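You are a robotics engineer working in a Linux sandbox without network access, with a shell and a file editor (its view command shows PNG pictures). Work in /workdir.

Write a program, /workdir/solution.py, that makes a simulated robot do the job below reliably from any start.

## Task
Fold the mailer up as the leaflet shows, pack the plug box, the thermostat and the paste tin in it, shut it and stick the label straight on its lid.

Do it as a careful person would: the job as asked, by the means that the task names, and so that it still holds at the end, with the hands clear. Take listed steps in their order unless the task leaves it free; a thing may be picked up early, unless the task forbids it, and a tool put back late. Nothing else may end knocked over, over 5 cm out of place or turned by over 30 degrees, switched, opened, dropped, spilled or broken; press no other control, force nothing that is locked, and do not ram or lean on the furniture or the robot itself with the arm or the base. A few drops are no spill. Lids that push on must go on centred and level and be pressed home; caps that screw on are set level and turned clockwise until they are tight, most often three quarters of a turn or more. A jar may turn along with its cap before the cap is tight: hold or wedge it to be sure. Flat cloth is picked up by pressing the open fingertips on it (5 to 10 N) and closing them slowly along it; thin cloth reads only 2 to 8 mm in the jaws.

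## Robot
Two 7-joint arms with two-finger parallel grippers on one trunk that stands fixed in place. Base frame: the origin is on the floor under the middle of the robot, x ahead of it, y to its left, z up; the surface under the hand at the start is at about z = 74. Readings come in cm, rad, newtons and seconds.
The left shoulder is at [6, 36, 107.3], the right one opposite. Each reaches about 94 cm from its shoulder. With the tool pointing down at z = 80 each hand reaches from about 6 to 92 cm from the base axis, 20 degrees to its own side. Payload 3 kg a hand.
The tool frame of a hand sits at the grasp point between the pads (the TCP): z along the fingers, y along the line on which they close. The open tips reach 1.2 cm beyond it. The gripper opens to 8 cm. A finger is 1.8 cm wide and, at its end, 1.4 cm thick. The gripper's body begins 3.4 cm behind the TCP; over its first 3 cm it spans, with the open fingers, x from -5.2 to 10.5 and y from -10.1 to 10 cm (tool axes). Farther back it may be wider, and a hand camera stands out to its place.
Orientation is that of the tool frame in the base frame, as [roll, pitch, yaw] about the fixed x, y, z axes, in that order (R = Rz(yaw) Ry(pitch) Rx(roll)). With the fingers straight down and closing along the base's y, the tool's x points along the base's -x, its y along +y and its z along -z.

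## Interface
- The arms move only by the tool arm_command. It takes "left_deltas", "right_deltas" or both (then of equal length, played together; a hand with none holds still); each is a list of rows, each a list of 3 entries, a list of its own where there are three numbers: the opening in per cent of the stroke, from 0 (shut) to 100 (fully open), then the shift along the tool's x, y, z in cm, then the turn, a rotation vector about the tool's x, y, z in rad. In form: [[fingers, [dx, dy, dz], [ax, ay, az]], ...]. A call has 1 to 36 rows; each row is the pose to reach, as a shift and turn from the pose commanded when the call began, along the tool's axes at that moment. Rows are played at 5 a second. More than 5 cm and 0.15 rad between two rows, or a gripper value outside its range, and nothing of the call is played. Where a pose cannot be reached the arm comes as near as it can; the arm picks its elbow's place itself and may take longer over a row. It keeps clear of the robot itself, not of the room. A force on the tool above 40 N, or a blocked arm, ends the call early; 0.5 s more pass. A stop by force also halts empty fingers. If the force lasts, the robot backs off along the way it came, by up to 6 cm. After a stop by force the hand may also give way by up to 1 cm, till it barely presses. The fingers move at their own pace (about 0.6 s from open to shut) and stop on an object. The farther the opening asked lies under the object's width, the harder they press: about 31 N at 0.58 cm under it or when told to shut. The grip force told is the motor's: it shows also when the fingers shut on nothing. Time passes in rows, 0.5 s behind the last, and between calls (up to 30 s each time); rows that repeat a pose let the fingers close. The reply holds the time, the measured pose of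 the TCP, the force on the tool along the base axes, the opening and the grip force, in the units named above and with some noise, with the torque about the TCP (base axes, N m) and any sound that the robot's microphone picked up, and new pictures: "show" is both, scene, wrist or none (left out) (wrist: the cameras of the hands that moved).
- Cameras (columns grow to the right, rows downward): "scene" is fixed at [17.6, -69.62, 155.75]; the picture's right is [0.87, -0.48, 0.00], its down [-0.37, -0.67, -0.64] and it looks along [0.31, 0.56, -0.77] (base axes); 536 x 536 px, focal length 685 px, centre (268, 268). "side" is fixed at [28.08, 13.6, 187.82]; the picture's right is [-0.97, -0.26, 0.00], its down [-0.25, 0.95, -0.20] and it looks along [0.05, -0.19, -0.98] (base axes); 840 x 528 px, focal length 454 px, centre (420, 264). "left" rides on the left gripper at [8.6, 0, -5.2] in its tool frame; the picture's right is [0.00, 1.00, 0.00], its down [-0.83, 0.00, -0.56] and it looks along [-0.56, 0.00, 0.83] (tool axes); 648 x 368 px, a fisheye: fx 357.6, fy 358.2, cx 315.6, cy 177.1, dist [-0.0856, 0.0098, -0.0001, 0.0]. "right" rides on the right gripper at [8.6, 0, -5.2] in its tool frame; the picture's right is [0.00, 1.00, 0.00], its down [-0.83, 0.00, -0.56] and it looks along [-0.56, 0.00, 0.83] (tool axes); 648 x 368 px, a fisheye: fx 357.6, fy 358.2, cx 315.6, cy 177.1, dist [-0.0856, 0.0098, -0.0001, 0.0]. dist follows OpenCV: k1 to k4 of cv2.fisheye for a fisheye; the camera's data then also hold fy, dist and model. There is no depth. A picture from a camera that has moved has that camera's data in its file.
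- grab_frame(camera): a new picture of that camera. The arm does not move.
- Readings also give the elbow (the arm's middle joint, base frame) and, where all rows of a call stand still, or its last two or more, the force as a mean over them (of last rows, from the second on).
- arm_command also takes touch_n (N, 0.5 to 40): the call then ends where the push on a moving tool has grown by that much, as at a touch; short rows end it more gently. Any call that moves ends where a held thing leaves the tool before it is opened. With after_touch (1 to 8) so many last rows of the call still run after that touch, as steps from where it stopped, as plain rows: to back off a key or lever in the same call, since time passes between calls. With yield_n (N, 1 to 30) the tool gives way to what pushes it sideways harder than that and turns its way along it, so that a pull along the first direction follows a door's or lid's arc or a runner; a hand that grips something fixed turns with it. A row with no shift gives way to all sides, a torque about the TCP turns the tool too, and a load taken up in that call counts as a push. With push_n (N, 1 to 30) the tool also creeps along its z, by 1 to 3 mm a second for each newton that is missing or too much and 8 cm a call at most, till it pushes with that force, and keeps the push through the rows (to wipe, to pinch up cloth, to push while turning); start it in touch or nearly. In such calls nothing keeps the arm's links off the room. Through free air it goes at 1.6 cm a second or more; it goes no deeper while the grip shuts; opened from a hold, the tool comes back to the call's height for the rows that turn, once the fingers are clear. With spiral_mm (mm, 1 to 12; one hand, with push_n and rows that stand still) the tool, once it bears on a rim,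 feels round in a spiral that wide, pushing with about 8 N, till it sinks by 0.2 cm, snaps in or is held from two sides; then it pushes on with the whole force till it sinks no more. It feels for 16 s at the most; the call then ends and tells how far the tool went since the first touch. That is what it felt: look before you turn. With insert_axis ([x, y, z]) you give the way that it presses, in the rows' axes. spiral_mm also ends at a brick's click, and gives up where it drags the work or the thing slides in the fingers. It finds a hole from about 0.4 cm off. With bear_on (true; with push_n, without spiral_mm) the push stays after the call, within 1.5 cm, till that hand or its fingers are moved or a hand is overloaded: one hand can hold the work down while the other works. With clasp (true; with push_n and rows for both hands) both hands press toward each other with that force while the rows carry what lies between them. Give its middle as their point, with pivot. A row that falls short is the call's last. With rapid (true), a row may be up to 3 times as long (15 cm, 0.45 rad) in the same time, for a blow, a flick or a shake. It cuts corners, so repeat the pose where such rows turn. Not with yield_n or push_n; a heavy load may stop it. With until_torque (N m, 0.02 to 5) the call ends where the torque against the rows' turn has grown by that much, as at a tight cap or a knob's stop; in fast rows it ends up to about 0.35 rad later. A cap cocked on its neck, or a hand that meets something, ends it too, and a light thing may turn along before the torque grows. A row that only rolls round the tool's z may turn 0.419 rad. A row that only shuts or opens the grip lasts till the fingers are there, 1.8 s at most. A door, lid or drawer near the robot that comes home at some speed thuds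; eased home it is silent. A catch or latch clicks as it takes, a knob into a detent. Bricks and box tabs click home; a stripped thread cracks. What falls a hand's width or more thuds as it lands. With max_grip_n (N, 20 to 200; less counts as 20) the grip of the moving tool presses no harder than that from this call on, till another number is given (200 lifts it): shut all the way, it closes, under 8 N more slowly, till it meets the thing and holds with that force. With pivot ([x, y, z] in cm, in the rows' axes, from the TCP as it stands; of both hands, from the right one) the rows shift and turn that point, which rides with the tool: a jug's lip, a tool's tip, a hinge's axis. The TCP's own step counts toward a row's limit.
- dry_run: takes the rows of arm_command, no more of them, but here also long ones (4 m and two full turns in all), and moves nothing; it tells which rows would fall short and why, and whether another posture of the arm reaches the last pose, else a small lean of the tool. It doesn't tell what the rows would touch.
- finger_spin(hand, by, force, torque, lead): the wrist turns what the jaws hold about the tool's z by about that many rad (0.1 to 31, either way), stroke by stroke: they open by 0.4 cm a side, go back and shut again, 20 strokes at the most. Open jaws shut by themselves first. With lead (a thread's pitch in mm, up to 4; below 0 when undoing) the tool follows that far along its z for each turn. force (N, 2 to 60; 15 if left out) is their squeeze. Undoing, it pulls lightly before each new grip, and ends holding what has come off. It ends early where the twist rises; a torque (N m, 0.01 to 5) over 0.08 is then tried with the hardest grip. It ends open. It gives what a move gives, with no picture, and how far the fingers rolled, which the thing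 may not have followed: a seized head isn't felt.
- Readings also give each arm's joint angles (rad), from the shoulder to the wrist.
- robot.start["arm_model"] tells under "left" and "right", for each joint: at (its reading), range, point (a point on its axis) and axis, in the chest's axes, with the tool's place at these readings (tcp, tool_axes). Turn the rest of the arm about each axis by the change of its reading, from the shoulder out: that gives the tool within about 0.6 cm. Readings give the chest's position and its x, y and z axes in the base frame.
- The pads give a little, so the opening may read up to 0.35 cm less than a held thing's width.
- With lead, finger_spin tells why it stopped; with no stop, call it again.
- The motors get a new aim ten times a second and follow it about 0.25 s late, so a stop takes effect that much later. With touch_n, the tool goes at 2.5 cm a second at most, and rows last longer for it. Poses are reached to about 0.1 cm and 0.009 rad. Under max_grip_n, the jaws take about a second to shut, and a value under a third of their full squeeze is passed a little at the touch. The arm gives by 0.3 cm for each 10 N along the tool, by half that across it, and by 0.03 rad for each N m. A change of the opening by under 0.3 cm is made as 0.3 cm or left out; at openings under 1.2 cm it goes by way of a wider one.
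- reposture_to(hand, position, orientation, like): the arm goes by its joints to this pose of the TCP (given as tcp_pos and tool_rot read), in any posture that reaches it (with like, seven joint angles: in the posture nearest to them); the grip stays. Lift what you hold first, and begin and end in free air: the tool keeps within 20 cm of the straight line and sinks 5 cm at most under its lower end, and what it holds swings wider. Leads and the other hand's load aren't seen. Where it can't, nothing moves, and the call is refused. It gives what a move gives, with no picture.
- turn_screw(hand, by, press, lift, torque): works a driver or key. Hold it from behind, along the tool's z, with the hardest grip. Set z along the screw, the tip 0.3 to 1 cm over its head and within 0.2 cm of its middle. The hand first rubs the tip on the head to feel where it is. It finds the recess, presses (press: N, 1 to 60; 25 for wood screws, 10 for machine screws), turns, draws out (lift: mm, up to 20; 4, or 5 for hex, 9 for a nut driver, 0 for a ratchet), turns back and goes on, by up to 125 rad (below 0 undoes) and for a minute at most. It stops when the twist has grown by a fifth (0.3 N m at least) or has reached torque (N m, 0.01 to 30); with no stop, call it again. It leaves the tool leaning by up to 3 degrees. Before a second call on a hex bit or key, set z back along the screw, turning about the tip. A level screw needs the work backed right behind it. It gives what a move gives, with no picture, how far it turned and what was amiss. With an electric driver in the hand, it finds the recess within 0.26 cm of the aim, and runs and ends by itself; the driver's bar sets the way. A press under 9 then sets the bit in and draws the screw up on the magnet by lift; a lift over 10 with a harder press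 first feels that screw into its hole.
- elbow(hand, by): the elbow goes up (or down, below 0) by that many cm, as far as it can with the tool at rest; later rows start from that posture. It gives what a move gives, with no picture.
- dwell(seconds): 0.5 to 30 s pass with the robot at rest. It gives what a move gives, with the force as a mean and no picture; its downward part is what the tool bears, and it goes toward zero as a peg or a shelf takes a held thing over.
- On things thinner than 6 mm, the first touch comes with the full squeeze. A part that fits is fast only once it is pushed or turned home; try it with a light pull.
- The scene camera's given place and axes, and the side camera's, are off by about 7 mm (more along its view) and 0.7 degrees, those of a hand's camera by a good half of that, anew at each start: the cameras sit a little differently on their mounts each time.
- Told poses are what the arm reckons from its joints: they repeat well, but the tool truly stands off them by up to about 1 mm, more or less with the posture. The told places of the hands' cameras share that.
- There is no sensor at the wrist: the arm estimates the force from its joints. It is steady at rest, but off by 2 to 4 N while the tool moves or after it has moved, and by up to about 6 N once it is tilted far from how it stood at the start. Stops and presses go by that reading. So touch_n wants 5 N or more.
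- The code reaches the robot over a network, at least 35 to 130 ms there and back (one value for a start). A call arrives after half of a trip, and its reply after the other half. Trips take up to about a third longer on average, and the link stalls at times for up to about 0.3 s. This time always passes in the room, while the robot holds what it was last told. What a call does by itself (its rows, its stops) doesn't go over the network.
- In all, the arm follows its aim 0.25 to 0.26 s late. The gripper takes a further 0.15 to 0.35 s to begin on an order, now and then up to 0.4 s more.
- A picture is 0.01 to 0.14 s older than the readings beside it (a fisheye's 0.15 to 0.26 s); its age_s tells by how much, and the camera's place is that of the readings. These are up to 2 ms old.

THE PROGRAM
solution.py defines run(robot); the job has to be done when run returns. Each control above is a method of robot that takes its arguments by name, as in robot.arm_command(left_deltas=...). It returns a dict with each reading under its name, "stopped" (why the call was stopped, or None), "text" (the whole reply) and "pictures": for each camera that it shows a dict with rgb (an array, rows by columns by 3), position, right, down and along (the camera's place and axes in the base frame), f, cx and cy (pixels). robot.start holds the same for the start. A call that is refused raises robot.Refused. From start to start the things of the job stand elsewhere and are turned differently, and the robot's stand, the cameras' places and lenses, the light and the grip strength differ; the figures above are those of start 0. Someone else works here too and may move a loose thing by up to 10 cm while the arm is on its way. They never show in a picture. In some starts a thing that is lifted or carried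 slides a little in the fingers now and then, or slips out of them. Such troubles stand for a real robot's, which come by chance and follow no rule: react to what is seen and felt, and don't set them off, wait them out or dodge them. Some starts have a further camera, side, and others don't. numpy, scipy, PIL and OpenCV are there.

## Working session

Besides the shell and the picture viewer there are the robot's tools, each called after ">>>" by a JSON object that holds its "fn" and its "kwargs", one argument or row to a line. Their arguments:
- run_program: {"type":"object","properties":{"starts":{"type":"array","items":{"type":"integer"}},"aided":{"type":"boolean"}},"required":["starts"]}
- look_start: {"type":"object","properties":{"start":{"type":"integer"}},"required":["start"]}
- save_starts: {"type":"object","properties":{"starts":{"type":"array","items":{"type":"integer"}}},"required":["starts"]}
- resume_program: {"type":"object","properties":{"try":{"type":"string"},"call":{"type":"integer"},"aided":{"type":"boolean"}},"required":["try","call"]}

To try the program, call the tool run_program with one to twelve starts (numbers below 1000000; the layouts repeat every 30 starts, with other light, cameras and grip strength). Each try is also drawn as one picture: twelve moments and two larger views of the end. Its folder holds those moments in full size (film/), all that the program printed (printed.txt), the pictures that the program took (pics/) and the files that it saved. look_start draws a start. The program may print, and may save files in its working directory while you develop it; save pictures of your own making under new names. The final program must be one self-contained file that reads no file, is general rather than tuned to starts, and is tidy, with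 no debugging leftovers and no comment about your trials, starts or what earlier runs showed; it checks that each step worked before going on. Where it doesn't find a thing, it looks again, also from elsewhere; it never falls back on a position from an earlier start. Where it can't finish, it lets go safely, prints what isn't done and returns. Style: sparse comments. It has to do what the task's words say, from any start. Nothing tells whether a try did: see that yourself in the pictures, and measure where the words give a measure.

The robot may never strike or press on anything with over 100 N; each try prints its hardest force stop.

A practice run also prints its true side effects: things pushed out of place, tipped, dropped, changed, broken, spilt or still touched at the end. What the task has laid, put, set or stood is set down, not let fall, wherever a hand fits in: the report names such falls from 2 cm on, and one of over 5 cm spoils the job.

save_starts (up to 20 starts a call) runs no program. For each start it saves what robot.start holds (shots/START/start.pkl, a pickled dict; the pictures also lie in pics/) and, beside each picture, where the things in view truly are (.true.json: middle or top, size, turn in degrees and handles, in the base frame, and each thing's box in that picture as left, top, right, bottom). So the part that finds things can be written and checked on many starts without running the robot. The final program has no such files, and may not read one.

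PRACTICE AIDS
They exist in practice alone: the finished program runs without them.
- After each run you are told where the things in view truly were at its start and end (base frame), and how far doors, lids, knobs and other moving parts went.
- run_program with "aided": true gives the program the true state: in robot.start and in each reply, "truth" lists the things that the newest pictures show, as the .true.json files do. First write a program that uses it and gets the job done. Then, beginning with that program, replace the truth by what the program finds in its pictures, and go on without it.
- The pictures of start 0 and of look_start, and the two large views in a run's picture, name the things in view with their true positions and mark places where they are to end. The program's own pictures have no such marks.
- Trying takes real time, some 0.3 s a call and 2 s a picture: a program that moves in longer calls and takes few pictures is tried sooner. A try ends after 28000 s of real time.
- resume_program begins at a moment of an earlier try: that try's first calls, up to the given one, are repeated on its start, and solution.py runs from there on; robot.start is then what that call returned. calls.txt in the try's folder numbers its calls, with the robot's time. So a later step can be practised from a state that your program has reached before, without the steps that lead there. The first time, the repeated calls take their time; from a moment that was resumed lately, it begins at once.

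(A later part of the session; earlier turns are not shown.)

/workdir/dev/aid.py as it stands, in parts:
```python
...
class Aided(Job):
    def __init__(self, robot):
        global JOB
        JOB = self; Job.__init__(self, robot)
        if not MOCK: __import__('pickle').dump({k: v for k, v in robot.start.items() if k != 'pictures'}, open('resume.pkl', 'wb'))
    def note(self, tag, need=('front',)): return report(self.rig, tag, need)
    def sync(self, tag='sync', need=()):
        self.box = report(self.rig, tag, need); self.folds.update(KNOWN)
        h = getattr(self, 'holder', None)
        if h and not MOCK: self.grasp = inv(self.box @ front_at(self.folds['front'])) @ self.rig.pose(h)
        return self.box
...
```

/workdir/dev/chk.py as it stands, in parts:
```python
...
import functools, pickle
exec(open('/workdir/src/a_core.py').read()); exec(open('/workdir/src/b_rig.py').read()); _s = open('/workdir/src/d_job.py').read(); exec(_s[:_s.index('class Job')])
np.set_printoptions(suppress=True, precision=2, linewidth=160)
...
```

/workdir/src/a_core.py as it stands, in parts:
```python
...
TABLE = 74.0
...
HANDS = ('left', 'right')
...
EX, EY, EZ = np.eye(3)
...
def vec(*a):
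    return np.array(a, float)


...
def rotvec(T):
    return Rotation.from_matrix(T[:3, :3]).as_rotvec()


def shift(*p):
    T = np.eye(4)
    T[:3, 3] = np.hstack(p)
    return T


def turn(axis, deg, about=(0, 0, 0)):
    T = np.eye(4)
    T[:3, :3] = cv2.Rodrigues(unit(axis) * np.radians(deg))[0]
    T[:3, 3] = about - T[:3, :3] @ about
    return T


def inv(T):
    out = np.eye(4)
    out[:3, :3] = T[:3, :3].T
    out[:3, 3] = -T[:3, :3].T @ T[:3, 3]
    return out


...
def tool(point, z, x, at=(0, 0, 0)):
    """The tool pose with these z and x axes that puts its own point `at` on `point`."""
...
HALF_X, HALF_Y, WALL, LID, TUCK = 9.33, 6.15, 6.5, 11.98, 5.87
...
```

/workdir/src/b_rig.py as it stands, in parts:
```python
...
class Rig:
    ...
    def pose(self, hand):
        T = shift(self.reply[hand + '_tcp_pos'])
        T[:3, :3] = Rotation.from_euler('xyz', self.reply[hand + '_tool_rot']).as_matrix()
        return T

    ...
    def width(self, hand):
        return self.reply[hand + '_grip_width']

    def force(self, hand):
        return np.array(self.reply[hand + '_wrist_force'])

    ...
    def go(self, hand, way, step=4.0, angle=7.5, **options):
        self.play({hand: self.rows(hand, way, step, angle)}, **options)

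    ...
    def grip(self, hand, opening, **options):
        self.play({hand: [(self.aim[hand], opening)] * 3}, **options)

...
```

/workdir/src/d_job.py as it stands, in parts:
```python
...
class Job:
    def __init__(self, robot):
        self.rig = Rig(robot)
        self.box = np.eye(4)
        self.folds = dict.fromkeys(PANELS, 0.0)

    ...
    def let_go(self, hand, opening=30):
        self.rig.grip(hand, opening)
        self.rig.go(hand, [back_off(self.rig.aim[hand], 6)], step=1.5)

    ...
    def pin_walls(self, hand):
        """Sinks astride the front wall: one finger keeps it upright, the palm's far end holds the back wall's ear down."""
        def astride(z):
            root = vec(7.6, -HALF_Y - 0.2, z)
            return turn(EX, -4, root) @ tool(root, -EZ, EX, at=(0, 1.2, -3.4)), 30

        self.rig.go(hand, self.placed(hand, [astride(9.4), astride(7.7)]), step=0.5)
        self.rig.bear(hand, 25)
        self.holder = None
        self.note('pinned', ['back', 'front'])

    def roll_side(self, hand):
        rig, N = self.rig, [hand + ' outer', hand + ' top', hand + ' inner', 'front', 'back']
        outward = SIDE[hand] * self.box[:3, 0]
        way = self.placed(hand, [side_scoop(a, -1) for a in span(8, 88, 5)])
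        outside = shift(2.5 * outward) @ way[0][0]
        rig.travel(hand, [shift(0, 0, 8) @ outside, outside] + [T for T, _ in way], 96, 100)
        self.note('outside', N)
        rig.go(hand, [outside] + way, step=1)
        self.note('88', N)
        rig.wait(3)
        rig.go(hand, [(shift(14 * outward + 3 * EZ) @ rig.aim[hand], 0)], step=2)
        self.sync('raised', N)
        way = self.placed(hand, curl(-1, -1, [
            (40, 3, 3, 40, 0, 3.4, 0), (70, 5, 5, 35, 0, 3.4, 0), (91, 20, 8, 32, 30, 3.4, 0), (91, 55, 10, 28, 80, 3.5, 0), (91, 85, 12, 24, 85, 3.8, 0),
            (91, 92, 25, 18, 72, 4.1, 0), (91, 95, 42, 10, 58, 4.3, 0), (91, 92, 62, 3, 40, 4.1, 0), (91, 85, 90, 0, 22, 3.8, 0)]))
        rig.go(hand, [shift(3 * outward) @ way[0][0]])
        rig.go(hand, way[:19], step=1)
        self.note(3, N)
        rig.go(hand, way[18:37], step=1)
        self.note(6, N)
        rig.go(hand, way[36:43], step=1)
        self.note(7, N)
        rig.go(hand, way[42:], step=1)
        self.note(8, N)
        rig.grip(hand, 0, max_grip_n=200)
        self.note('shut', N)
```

View /workdir/pics/a.png

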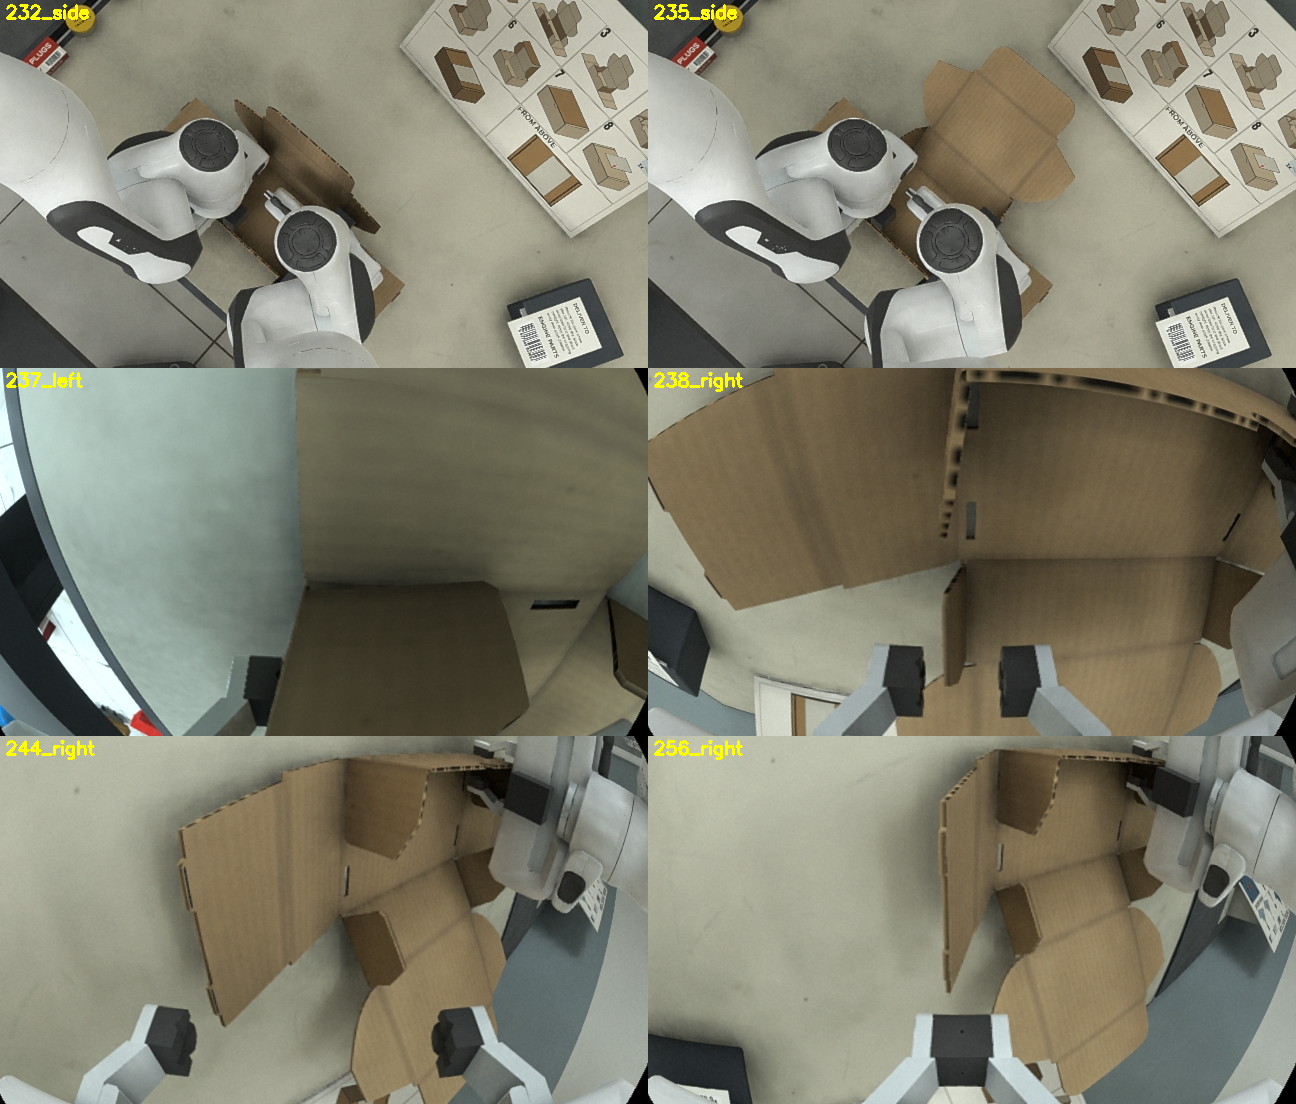

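```bash
cd /workdir && python - <<'E'
s=open('/workdir/src/d_job.py').read()
s=s.replace('''            root = vec(7.6, -HALF_Y - 0.2, z)
            return turn(EX, -4, root) @ tool(root, -EZ, EX, at=(0, 1.2, -3.4)), 30
''','''            pad = vec(7.5, -HALF_Y - 0.25, z)
            return turn(EZ, -11, pad) @ turn(EX, -4, pad) @ tool(pad, -EZ, EX, at=(0, 1.2, 0)), 30
''').replace("[astride(9.4), astride(7.7)]","[astride(6), astride(4.3)]")
open('/workdir/src/d_job.py','w').write(s)
E
cat > dev/h5.py <<'E'

def run(robot):
    J = Aided(robot); rig = J.rig; J.regain('left'); rig.opening['right'] = 0
    J.pin_walls('left'); print(np.degrees(rotvec(inv(J.box @ turn(EZ, 11) @ tool(vec(0, 0, 0), -EZ, -EX)) @ rig.pose('left'))))
    J.let_go('right'); J.sync('free', ['front', 'back', 'right back ear', 'left back ear'])
    if J.folds['back'] < 80: return
    J.roll_side('right')
    J.let_go('right', 70); J.sync('done', ['front', 'back', 'right inner'])
E
./mk h5
```

```text
(no output)
```

>>> {"fn": "resume_program", "kwargs": {
  "try": "067_start15",
  "call": 184,
  "aided": true
}}

```text
start 15: the program crashed; ended at 399 s after 13 calls; force stops 1, the hardest at 45 N; side effects: order box front is still touched; order box left back ear is still touched; picture: runs/068_start15/film.png
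truly, at the start (base frame, cm): mailer middle [54.0, -5.3, 74.1], turned -83.0 degrees; plug box middle [47.8, 32.7, 74.9], turned -22.0 degrees; mailer inside top [54.4, -5.3, 74.3], turned -83.0 degrees; thermostat middle [82.0, 23.6, 76.2], turned 160.0 degrees; paste tin middle [58.5, 25.8, 75.2], turned 167.0 degrees; label middle [64.7, -35.7, 81.5], turned -121.0 degrees; label feeder middle [66.9, -37.0, 77.7], turned -121.0 degrees; mailer left inner wall middle [51.6, 14.3, 74.1], turned to 0.0 degrees (shut 90.0, open 0.0); mailer right inner wall middle [56.4, -24.9, 74.1], turned to 0.0 degrees (shut 90.0, open 0.0); mailer right wall top middle [56.0, -21.4, 74.1], turned to 0.0 degrees (shut 90.0, open 0.0); mailer right outer wall middle [55.5, -17.8, 74.1], turned to 0.0 degrees (shut 90.0, open 0.0); mailer right back ear middle [64.6, -15.9, 74.1], turned to 0.0 degrees (shut 90.0, open 0.0); mailer left wall top middle [52.1, 10.8, 74.1], turned to 0.0 degrees (shut 90.0, open 0.0); mailer left outer wall middle [52.5, 7.2, 74.1], turned to 0.0 degrees (shut 90.0, open 0.0); mailer right front ear middle [46.2, -18.1, 74.1], turned to -0.0 degrees (shut 90.0, open 0.0); mailer right lid wing middle [73.9, -13.6, 74.1], turned to 0.0 degrees (shut 90.0, open 0.0)
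truly, at the end (base frame, cm): mailer middle [52.6, 7.1, 74.1], turned -93.0 degrees; plug box middle [46.0, 54.0, 74.9], turned 0.0 degrees; mailer inside top [53.0, 7.1, 74.3], turned -93.0 degrees; thermostat middle [66.0, 54.0, 76.2], turned 160.0 degrees; paste tin middle [57.0, 54.0, 75.2], turned 167.0 degrees; label middle [64.7, -35.7, 81.5], turned -121.0 degrees; mailer left front ear middle [49.4, 16.9, 77.5], turned to 78.4 degrees (shut 90.0, open 0.0); mailer right inner wall middle [51.6, -12.0, 77.6], turned to 1.2 degrees (shut 90.0, open 0.0); mailer right wall top middle [51.8, -8.7, 76.3], turned to 1.2 degrees (shut 90.0, open 0.0); mailer front wall middle [46.2, 7.5, 77.4], turned to 85.3 degrees (shut 90.0, open 0.0); mailer left outer wall middle [53.3, 19.6, 75.2], turned to 18.5 degrees (shut 90.0, open 0.0); mailer right outer wall middle [51.9, -5.3, 75.2], turned to 18.4 degrees (shut 90.0, open 0.0); mailer left wall top middle [53.4, 23.0, 76.3], turned to 1.0 degrees (shut 90.0, open 0.0); mailer left back ear middle [57.7, 16.3, 78.0], turned to 80.5 degrees (shut 90.0, open 0.0); mailer right front ear middle [48.4, -2.0, 77.5], turned to 82.7 degrees (shut 90.0, open 0.0); mailer left inner wall middle [53.6, 26.3, 77.6], turned to 1.1 degrees (shut 90.0, open 0.0)
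truly, parts that move: mailer left inner wall turns from 90 (shut) to 0 (open) degrees: 0 at the start, 0 to 1.2 on the way, 1.1 at the end; mailer right inner wall turns from 90 (shut) to 0 (open) degrees: 0 at the start, 0 to 1.3 on the way, 1.2 at the end; mailer right wall top turns from 90 (shut) to 0 (open) degrees: 0 at the start, 0 to 1.3 on the way, 1.2 at the end; mailer right outer wall turns from 90 (shut) to 0 (open) degrees: 0 at the start, 0 to 25.1 on the way, 18.4 at the end; mailer right back ear turns from 90 (shut) to 0 (open) degrees: 0 at the start, 0 to 92.1 on the way, 82 at the end; mailer left wall top turns from 90 (shut) to 0 (open) degrees: 0 at the start, 0 to 1.1 on the way, 1 at the end; mailer left outer wall turns from 90 (shut) to 0 (open) degrees: 0 at the start, 0 to 18.5 on the way, 18.5 at the end; mailer right front ear turns from 90 (shut) to 0 (open) degrees: -0 at the start, -0 to 82.9 on the way, 82.7 at the end
resume: box [51.9  6.9] -91.7 z0.05 t0 |front=91 back=83 LFE=80 LBE=80 LO=11 RFE=83 RBE=92 RO=17 | l [-7.44 -6.11  6.1 ] F[-3 -4 -1] w0.28 | r [8.82 2.82 5.07] F[ 4 -3 17] w0.28
pinned: box [52.3  7.2] -92.9 z-0.05 t0 |front=87 back=87 LO=18 RBE=90 | l [-7.15 -5.45  3.13] F[-2 -8 25] w2.40 | r [8.98 2.39 4.69] F[ 3 -7 20] w0.28
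[ 1.69 -0.53 -0.69]
free: box [52.3  7.2] -92.9 z-0.05 t0 |front=88 LBE=81 RBE=82 | l [-7.15 -5.34  3.15] F[-2 -7 26] w2.44 | r [9.16 1.12 9.57] F[-1 -1  0] w2.38
outside: box [52.4  7.2] -92.9 z-0.05 t0 |front=88 back=87 RO=18 RT=1 RI=1 | l [-7.14 -5.43  3.15] F[-2 -6 24] w2.44 | r [22.24 -1.   11.04] F[-2 -1 -1] w7.97
Traceback (most recent call last):
  File "solution.py", line 833, in run
    J.roll_side('right')
    ~~~~~~~~~~~^^^^^^^^^
  File "solution.py", line 744, in roll_side
    rig.go(hand, [outside] + way, step=1)
    ~~~~~~^^^^^^^^^^^^^^^^^^^^^^^^^^^^^^^
  File "solution.py", line 367, in go
    self.play({hand: self.rows(hand, way, step, angle)}, **options)
    ~~~~~~~~~^^^^^^^^^^^^^^^^^^^^^^^^^^^^^^^^^^^^^^^^^^^^^^^^^^^^^^
  File "solution.py", line 773, in _heard
    try: return _play(self, *a, **k)
                ~~~~~^^^^^^^^^^^^^^^
  File "solution.py", line 354, in play
    raise Stopped(self.reply['stopped'] or short)
<run_path>.Stopped: stopped in row 11 (right hand): the force on the tool passed its limit at 45 N (the readings are from after the stop); the commanded pose is now the measured one
```

```bash
cd /workdir
sed -i 's/for a in span(8, 88, 5)/for a in span(11, 88, 5)/' src/d_job.py; grep -v grab runs/068*/calls.txt | tail -7 | tr '\n' ';'
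cat > dev/h6.py <<'E'

def run(robot):
    J = Aided(robot); rig = J.rig; J.sync('resume', ['front', 'back'])
    J.roll_side('right')
    J.let_go('right', 70); J.sync('done', ['front', 'back', 'right inner'])
E
./mk h5
```

```text
184 384.3 s arm_command;186 386.2 s arm_command;187 388.8 s arm_command;189 390.3 s arm_command;190 391.8 s arm_command;195 395.9 s arm_command;197 398.7 s arm_command;
```

>>> {"fn": "resume_program", "kwargs": {
  "try": "067_start15",
  "call": 184,
  "aided": true
}}

```text
start 15: the program crashed; ended at 399 s after 16 calls; force stops 1, the hardest at 40 N; side effects: order box front is still touched; order box left back ear is still touched; picture: runs/069_start15/film.png
truly, at the start (base frame, cm): mailer middle [54.0, -5.3, 74.1], turned -83.0 degrees; plug box middle [47.8, 32.7, 74.9], turned -22.0 degrees; mailer inside top [54.4, -5.3, 74.3], turned -83.0 degrees; thermostat middle [82.0, 23.6, 76.2], turned 160.0 degrees; paste tin middle [58.5, 25.8, 75.2], turned 167.0 degrees; label middle [64.7, -35.7, 81.5], turned -121.0 degrees; label feeder middle [66.9, -37.0, 77.7], turned -121.0 degrees; mailer left inner wall middle [51.6, 14.3, 74.1], turned to 0.0 degrees (shut 90.0, open 0.0); mailer right inner wall middle [56.4, -24.9, 74.1], turned to 0.0 degrees (shut 90.0, open 0.0); mailer right wall top middle [56.0, -21.4, 74.1], turned to 0.0 degrees (shut 90.0, open 0.0); mailer right outer wall middle [55.5, -17.8, 74.1], turned to 0.0 degrees (shut 90.0, open 0.0); mailer right back ear middle [64.6, -15.9, 74.1], turned to 0.0 degrees (shut 90.0, open 0.0); mailer left wall top middle [52.1, 10.8, 74.1], turned to 0.0 degrees (shut 90.0, open 0.0); mailer left outer wall middle [52.5, 7.2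, 74.1], turned to 0.0 degrees (shut 90.0, open 0.0); mailer right front ear middle [46.2, -18.1, 74.1], turned to -0.0 degrees (shut 90.0, open 0.0); mailer right lid wing middle [73.9, -13.6, 74.1], turned to 0.0 degrees (shut 90.0, open 0.0)
truly, at the end (base frame, cm): mailer middle [52.5, 7.1, 74.1], turned -93.0 degrees; plug box middle [46.0, 54.0, 74.9], turned 0.0 degrees; mailer inside top [52.9, 7.1, 74.3], turned -93.0 degrees; thermostat middle [66.0, 54.0, 76.2], turned 160.0 degrees; paste tin middle [57.0, 54.0, 75.2], turned 167.0 degrees; label middle [64.7, -35.7, 81.5], turned -121.0 degrees; mailer right inner wall middle [51.5, -12.0, 77.6], turned to 1.2 degrees (shut 90.0, open 0.0); mailer left front ear middle [49.4, 16.8, 77.5], turned to 78.4 degrees (shut 90.0, open 0.0); mailer right wall top middle [51.7, -8.7, 76.3], turned to 1.2 degrees (shut 90.0, open 0.0); mailer front wall middle [46.2, 7.5, 77.4], turned to 85.9 degrees (shut 90.0, open 0.0); mailer left outer wall middle [53.2, 19.5, 75.2], turned to 18.5 degrees (shut 90.0, open 0.0); mailer right outer wall middle [51.8, -5.3, 75.2], turned to 18.4 degrees (shut 90.0, open 0.0); mailer left wall top middle [53.4, 22.9, 76.3], turned to 1.0 degrees (shut 90.0, open 0.0); mailer left back ear middle [57.8, 16.3, 78.1], turned to 80.7 degrees (shut 90.0, open 0.0); mailer right front ear middle [48.4, -2.0, 77.5], turned to 82.7 degrees (shut 90.0, open 0.0); mailer right back ear middle [56.8, -2.5, 78.1], turned to 81.9 degrees (shut 90.0, open 0.0)
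truly, parts that move: mailer left inner wall turns from 90 (shut) to 0 (open) degrees: 0 at the start, 0 to 1.1 on the way, 1.1 at the end; mailer right inner wall turns from 90 (shut) to 0 (open) degrees: 0 at the start, 0 to 1.3 on the way, 1.2 at the end; mailer right wall top turns from 90 (shut) to 0 (open) degrees: 0 at the start, 0 to 1.3 on the way, 1.2 at the end; mailer right outer wall turns from 90 (shut) to 0 (open) degrees: 0 at the start, 0 to 18.4 on the way, 18.4 at the end; mailer right back ear turns from 90 (shut) to 0 (open) degrees: 0 at the start, 0 to 92.1 on the way, 81.9 at the end; mailer left wall top turns from 90 (shut) to 0 (open) degrees: 0 at the start, 0 to 1.1 on the way, 1 at the end; mailer left outer wall turns from 90 (shut) to 0 (open) degrees: 0 at the start, 0 to 18.5 on the way, 18.5 at the end; mailer right front ear turns from 90 (shut) to 0 (open) degrees: -0 at the start, -0 to 82.9 on the way, 82.7 at the end
resume: box [51.9  6.9] -91.7 z0.05 t0 |front=91 back=83 LFE=80 LBE=80 LO=11 RFE=83 RBE=92 RO=17 | l [-7.44 -6.11  6.1 ] F[-3 -4 -1] w0.28 | r [8.82 2.82 5.07] F[ 4 -3 17] w0.28
pinned: box [52.3  7.2] -92.9 z-0.05 t0 |front=87 back=87 LO=18 RBE=90 | l [-7.15 -5.45  3.13] F[-2 -8 25] w2.40 | r [8.98 2.39 4.69] F[ 3 -7 20] w0.28
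[ 1.69 -0.53 -0.69]
free: box [52.3  7.2] -92.9 z-0.05 t0 |front=88 LBE=81 RBE=82 | l [-7.15 -5.34  3.15] F[-2 -6 25] w2.44 | r [9.12 1.12 9.6 ] F[-1  0  0] w2.38
outside: box [52.4  7.2] -92.9 z-0.05 t0 |front=88 back=87 RT=1 RI=1 | l [-7.14 -5.44  3.15] F[-2 -6 25] w2.44 | r [22.1  -1.02 11.81] F[-2  0  0] w7.97
Traceback (most recent call last):
  File "solution.py", line 833, in run
    J.roll_side('right')
    ~~~~~~~~~~~^^^^^^^^^
  File "solution.py", line 744, in roll_side
    rig.go(hand, [outside] + way, step=1)
    ~~~~~~^^^^^^^^^^^^^^^^^^^^^^^^^^^^^^^
  File "solution.py", line 367, in go
    self.play({hand: self.rows(hand, way, step, angle)}, **options)
    ~~~~~~~~~^^^^^^^^^^^^^^^^^^^^^^^^^^^^^^^^^^^^^^^^^^^^^^^^^^^^^^
  File "solution.py", line 773, in _heard
    try: return _play(self, *a, **k)
                ~~~~~^^^^^^^^^^^^^^^
  File "solution.py", line 354, in play
    raise Stopped(self.reply['stopped'] or short)
<run_path>.Stopped: stopped in row 12 (right hand): the force on the tool passed its limit at 40 N (the readings are from after the stop); the commanded pose is now the measured one
```

```bash
cd /workdir && python - <<'E'
s=open('dev/aid.py').read()
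s=s.replace("JOB = self; Job.__init__(self, robot)\n","JOB = self; Job.__init__(self, robot); self.rig.strained = {h for h in HANDS if np.linalg.norm(self.rig.force(h)) > 9}\n")
open('dev/aid.py','w').write(s)
E
sed -i 's/for a in span(11, 88, 5)/for a in span(9.5, 88, 5)/' src/d_job.py; ./mk h5
```

```text
(no output)
```

>>> {"fn": "resume_program", "kwargs": {
  "try": "067_start15",
  "call": 184,
  "aided": true
}}

```text
start 15: the program ran to its end; ended at 437 s after 48 calls; force stops 0; side effects: order box front is still touched; order box left back ear is still touched; picture: runs/070_start15/film.png
truly, at the start (base frame, cm): mailer middle [54.0, -5.3, 74.1], turned -83.0 degrees; plug box middle [47.8, 32.7, 74.9], turned -22.0 degrees; mailer inside top [54.4, -5.3, 74.3], turned -83.0 degrees; thermostat middle [82.0, 23.6, 76.2], turned 160.0 degrees; paste tin middle [58.5, 25.8, 75.2], turned 167.0 degrees; label middle [64.7, -35.7, 81.5], turned -121.0 degrees; label feeder middle [66.9, -37.0, 77.7], turned -121.0 degrees; mailer left inner wall middle [51.6, 14.3, 74.1], turned to 0.0 degrees (shut 90.0, open 0.0); mailer right inner wall middle [56.4, -24.9, 74.1], turned to 0.0 degrees (shut 90.0, open 0.0); mailer right wall top middle [56.0, -21.4, 74.1], turned to 0.0 degrees (shut 90.0, open 0.0); mailer right outer wall middle [55.5, -17.8, 74.1], turned to 0.0 degrees (shut 90.0, open 0.0); mailer right back ear middle [64.6, -15.9, 74.1], turned to 0.0 degrees (shut 90.0, open 0.0); mailer left wall top middle [52.1, 10.8, 74.1], turned to 0.0 degrees (shut 90.0, open 0.0); mailer left outer wall middle [52.5, 7.2, 74.1], turned to 0.0 degrees (shut 90.0, open 0.0); mailer right front ear middle [46.2, -18.1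, 74.1], turned to -0.0 degrees (shut 90.0, open 0.0); mailer right lid wing middle [73.9, -13.6, 74.1], turned to 0.0 degrees (shut 90.0, open 0.0)
truly, at the end (base frame, cm): mailer middle [52.5, 7.0, 74.1], turned -93.0 degrees; plug box middle [46.0, 54.0, 74.9], turned 0.0 degrees; mailer inside top [52.9, 7.0, 74.3], turned -93.0 degrees; thermostat middle [66.0, 54.0, 76.2], turned 160.0 degrees; paste tin middle [57.0, 54.0, 75.2], turned 167.0 degrees; label middle [64.7, -35.7, 81.5], turned -121.0 degrees; mailer left front ear middle [49.4, 16.7, 77.4], turned to 78.4 degrees (shut 90.0, open 0.0); mailer right inner wall middle [51.9, -3.2, 80.9], turned to 52.8 degrees (shut 90.0, open 0.0); mailer right wall top middle [51.8, -6.3, 79.5], turned to 57.4 degrees (shut 90.0, open 0.0); mailer front wall middle [46.2, 7.3, 77.4], turned to 87.0 degrees (shut 90.0, open 0.0); mailer right front ear middle [48.4, -2.1, 77.4], turned to 84.6 degrees (shut 90.0, open 0.0); mailer left outer wall middle [53.2, 19.4, 75.2], turned to 18.2 degrees (shut 90.0, open 0.0); mailer right outer wall middle [51.9, -4.4, 76.7], turned to 51.1 degrees (shut 90.0, open 0.0); mailer right back ear middle [55.5, -2.4, 77.4], turned to 85.0 degrees (shut 90.0, open 0.0); mailer right lid wing middle [58.6, -4.0, 86.7], turned to 0.3 degrees (shut 90.0, open 0.0); mailer left back ear middle [56.6, 16.2, 77.4], turned to 81.0 degrees (shut 90.0, open 0.0)
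truly, parts that move: mailer left inner wall turns from 90 (shut) to 0 (open) degrees: 0 at the start, 0 to 1.1 on the way, 1.1 at the end; mailer right inner wall turns from 90 (shut) to 0 (open) degrees: 0 at the start, 0 to 95.5 on the way, 52.8 at the end; mailer right wall top turns from 90 (shut) to 0 (open) degrees: 0 at the start, 0 to 99.2 on the way, 57.4 at the end; mailer right outer wall turns from 90 (shut) to 0 (open) degrees: 0 at the start, 0 to 90.2 on the way, 51.1 at the end; mailer right back ear turns from 90 (shut) to 0 (open) degrees: 0 at the start, 0 to 92.1 on the way, 85 at the end; mailer left wall top turns from 90 (shut) to 0 (open) degrees: 0 at the start, 0 to 1.1 on the way, 1 at the end; mailer left outer wall turns from 90 (shut) to 0 (open) degrees: 0 at the start, 0 to 18.2 on the way, 18.2 at the end; mailer right front ear turns from 90 (shut) to 0 (open) degrees: -0 at the start, -0 to 89.8 on the way, 84.6 at the end
resume: box [51.9  6.9] -91.7 z0.05 t0 |front=91 back=83 LFE=80 LBE=80 LO=11 RFE=83 RBE=92 RO=17 | l [-7.44 -6.11  6.1 ] F[-3 -4 -1] w0.28 | r [8.82 2.82 5.07] F[ 4 -3 17] w0.28
pinned: box [52.3  7.2] -92.9 z-0.05 t0 |front=87 back=87 LO=18 RBE=90 | l [-7.15 -5.45  3.13] F[-2 -8 25] w2.40 | r [8.98 2.39 4.69] F[ 3 -7 20] w0.28
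[ 1.69 -0.53 -0.69]
free: box [52.3  7.2] -92.9 z-0.05 t0 |front=88 LBE=81 RBE=82 | l [-7.15 -5.34  3.15] F[-2 -7 26] w2.44 | r [9.16 1.12 9.57] F[-1 -1  0] w2.38
outside: box [52.4  7.2] -92.9 z-0.05 t0 |front=88 back=87 RT=1 RI=1 | l [-7.14 -5.44  3.15] F[-2 -6 26] w2.42 | r [22.08 -1.1  12.75] F[-2  0  2] w7.97
88: box [52.4  7.2] -92.9 z-0.05 t0 |front=88 RFE=89 RO=84 RT=5 RI=5 | l [-7.12 -5.42  3.15] F[-1 -5 25] w2.42 | r [ 8.55 -1.04 14.56] F[ 0 -1  1] w4.44
raised: box [52.4  7.2] -92.9 z-0.05 t0 |front=87 back=87 RT=1 RI=1 | l [-7.11 -5.41  3.15] F[-2 -4 24] w2.42 | r [22.56 -1.18 17.48] F[-2  0 -1] w0.00
3: box [52.4  7.1] -92.9 z-0.05 t0 |front=87 RBE=90 RO=90 RT=55 RI=12 | l [-7.2  -5.41  3.15] F[-1 -5 24] w2.41 | r [ 8.73 -1.    8.22] F[-1  1  3] w6.38
6: box [52.4  7.1] -92.9 z-0.05 t0 |front=87 back=87 RO=90 RT=99 RI=36 | l [-7.2  -5.43  3.16] F[ 0 -4 24] w2.41 | r [ 7.9  -1.01  4.3 ] F[-2  0  3] w4.69
7: box [52.5  7.1] -92.9 z-0.05 t0 |front=87 back=87 RO=90 RT=99 RI=52 | l [-7.18 -5.53  3.16] F[ 0 -4 24] w2.41 | r [ 8.15 -1.11  4.11] F[-5 -1  2] w3.17
8: box [52.5  7. ] -93.4 z0.05 t0 |front=87 back=87 RO=89 RT=96 RI=66 | l [-7.12 -5.57  3.15] F[ 2 -3 23] w2.41 | r [ 8.48 -1.06  4.12] F[-10  -1   0] w2.11
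shut: box [52.5  7. ] -93.4 z-0.05 t0 |front=87 back=88 RO=90 RT=75 RI=96 | l [-7.08 -5.56  3.14] F[ 1 -4 26] w2.40 | r [ 8.76 -1.03  4.29] F[-2 -4  4] w1.49
done: box [52.5  7. ] -93.4 z-0.05 t0 |front=87 RFE=85 RBE=85 RO=51 RT=57 RI=53 | l [-7.08 -5.55  3.14] F[ 1 -3 26] w2.40 | r [ 8.81 -1.01 10.16] F[-3  0  0] w5.56
```

```bash
cd /workdir && grep -v grab runs/070*/calls.txt | tail -9 | tr '\n' ';'
cat > dev/h6.py <<'E'

def run(robot):
    J = Aided(robot); rig = J.rig; N = ['right outer', 'right top', 'right inner', 'front', 'back']
    J.sync('resume', N); rig.opening['right'] = 0; h = 'right'; out = J.box[:3, 0]
    rig.grip(h, 28); J.note('open', N)
    rig.go(h, [shift(0, 0, TABLE + 3.65 - rig.pose(h)[2, 3]) @ rig.aim[h]], step=0.2); J.note('low', N)
    rig.grip(h, 0); J.note('shut', N)
    for k in range(3):
        if rig.width(h) < 1.1: break
        rig.go(h, [shift(0.2 * out) @ rig.aim[h]], step=0.05); J.note('out', N)
    rig.grip(h, 70); J.note('open', N)
E
./mk h6
```

```text
208 412.9 s arm_command;213 414.9 s arm_command;214 420.9 s arm_command;219 425.6 s arm_command;221 428.7 s arm_command;223 430.8 s arm_command;225 432.9 s arm_command;227 435.4 s arm_command;228 436.8 s arm_command;
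```

```bash
cd /workdir && wc -l src/*.py dev/*.py && cat mk
```

```text
  265 src/a_core.py
  172 src/b_rig.py
  325 src/d_job.py
   64 dev/aid.py
   99 dev/base.py
   61 dev/chk.py
   17 dev/e1.py
   32 dev/e2.py
   23 dev/e3.py
   29 dev/e4.py
   41 dev/e5.py
   33 dev/e6.py
   32 dev/e7.py
   35 dev/e8.py
   41 dev/e9.py
   41 dev/f1.py
   27 dev/f2.py
   25 dev/f3.py
   22 dev/f4.py
   17 dev/f5.py
   23 dev/g1.py
   12 dev/g2.py
    4 dev/g3.py
   13 dev/g4.py
   18 dev/g5.py
   21 dev/g6.py
   26 dev/geo.py
   10 dev/h1.py
   11 dev/h2.py
   11 dev/h3.py
   10 dev/h4.py
    8 dev/h5.py
   11 dev/h6.py
   24 dev/layouts.py
   66 dev/mock.py
   12 dev/s1.py
   10 dev/s2.py
   18 dev/s3.py
    5 dev/s4.py
   10 dev/sheet.py
   64 dev/srch.py
    5 dev/t1.py
   14 dev/t2.py
   16 dev/t3.py
 1823 total
#!/bin/bash
# mk part [mock args]: builds solution.py from src + dev/aid.py + dev/part.py
cd /workdir; p=$1; shift; cat src/[a-y]_*.py dev/aid.py dev/$p.py > solution.py; [ $# -gt 0 ] && python dev/mock.py "$@" | grep -i mock; true
```

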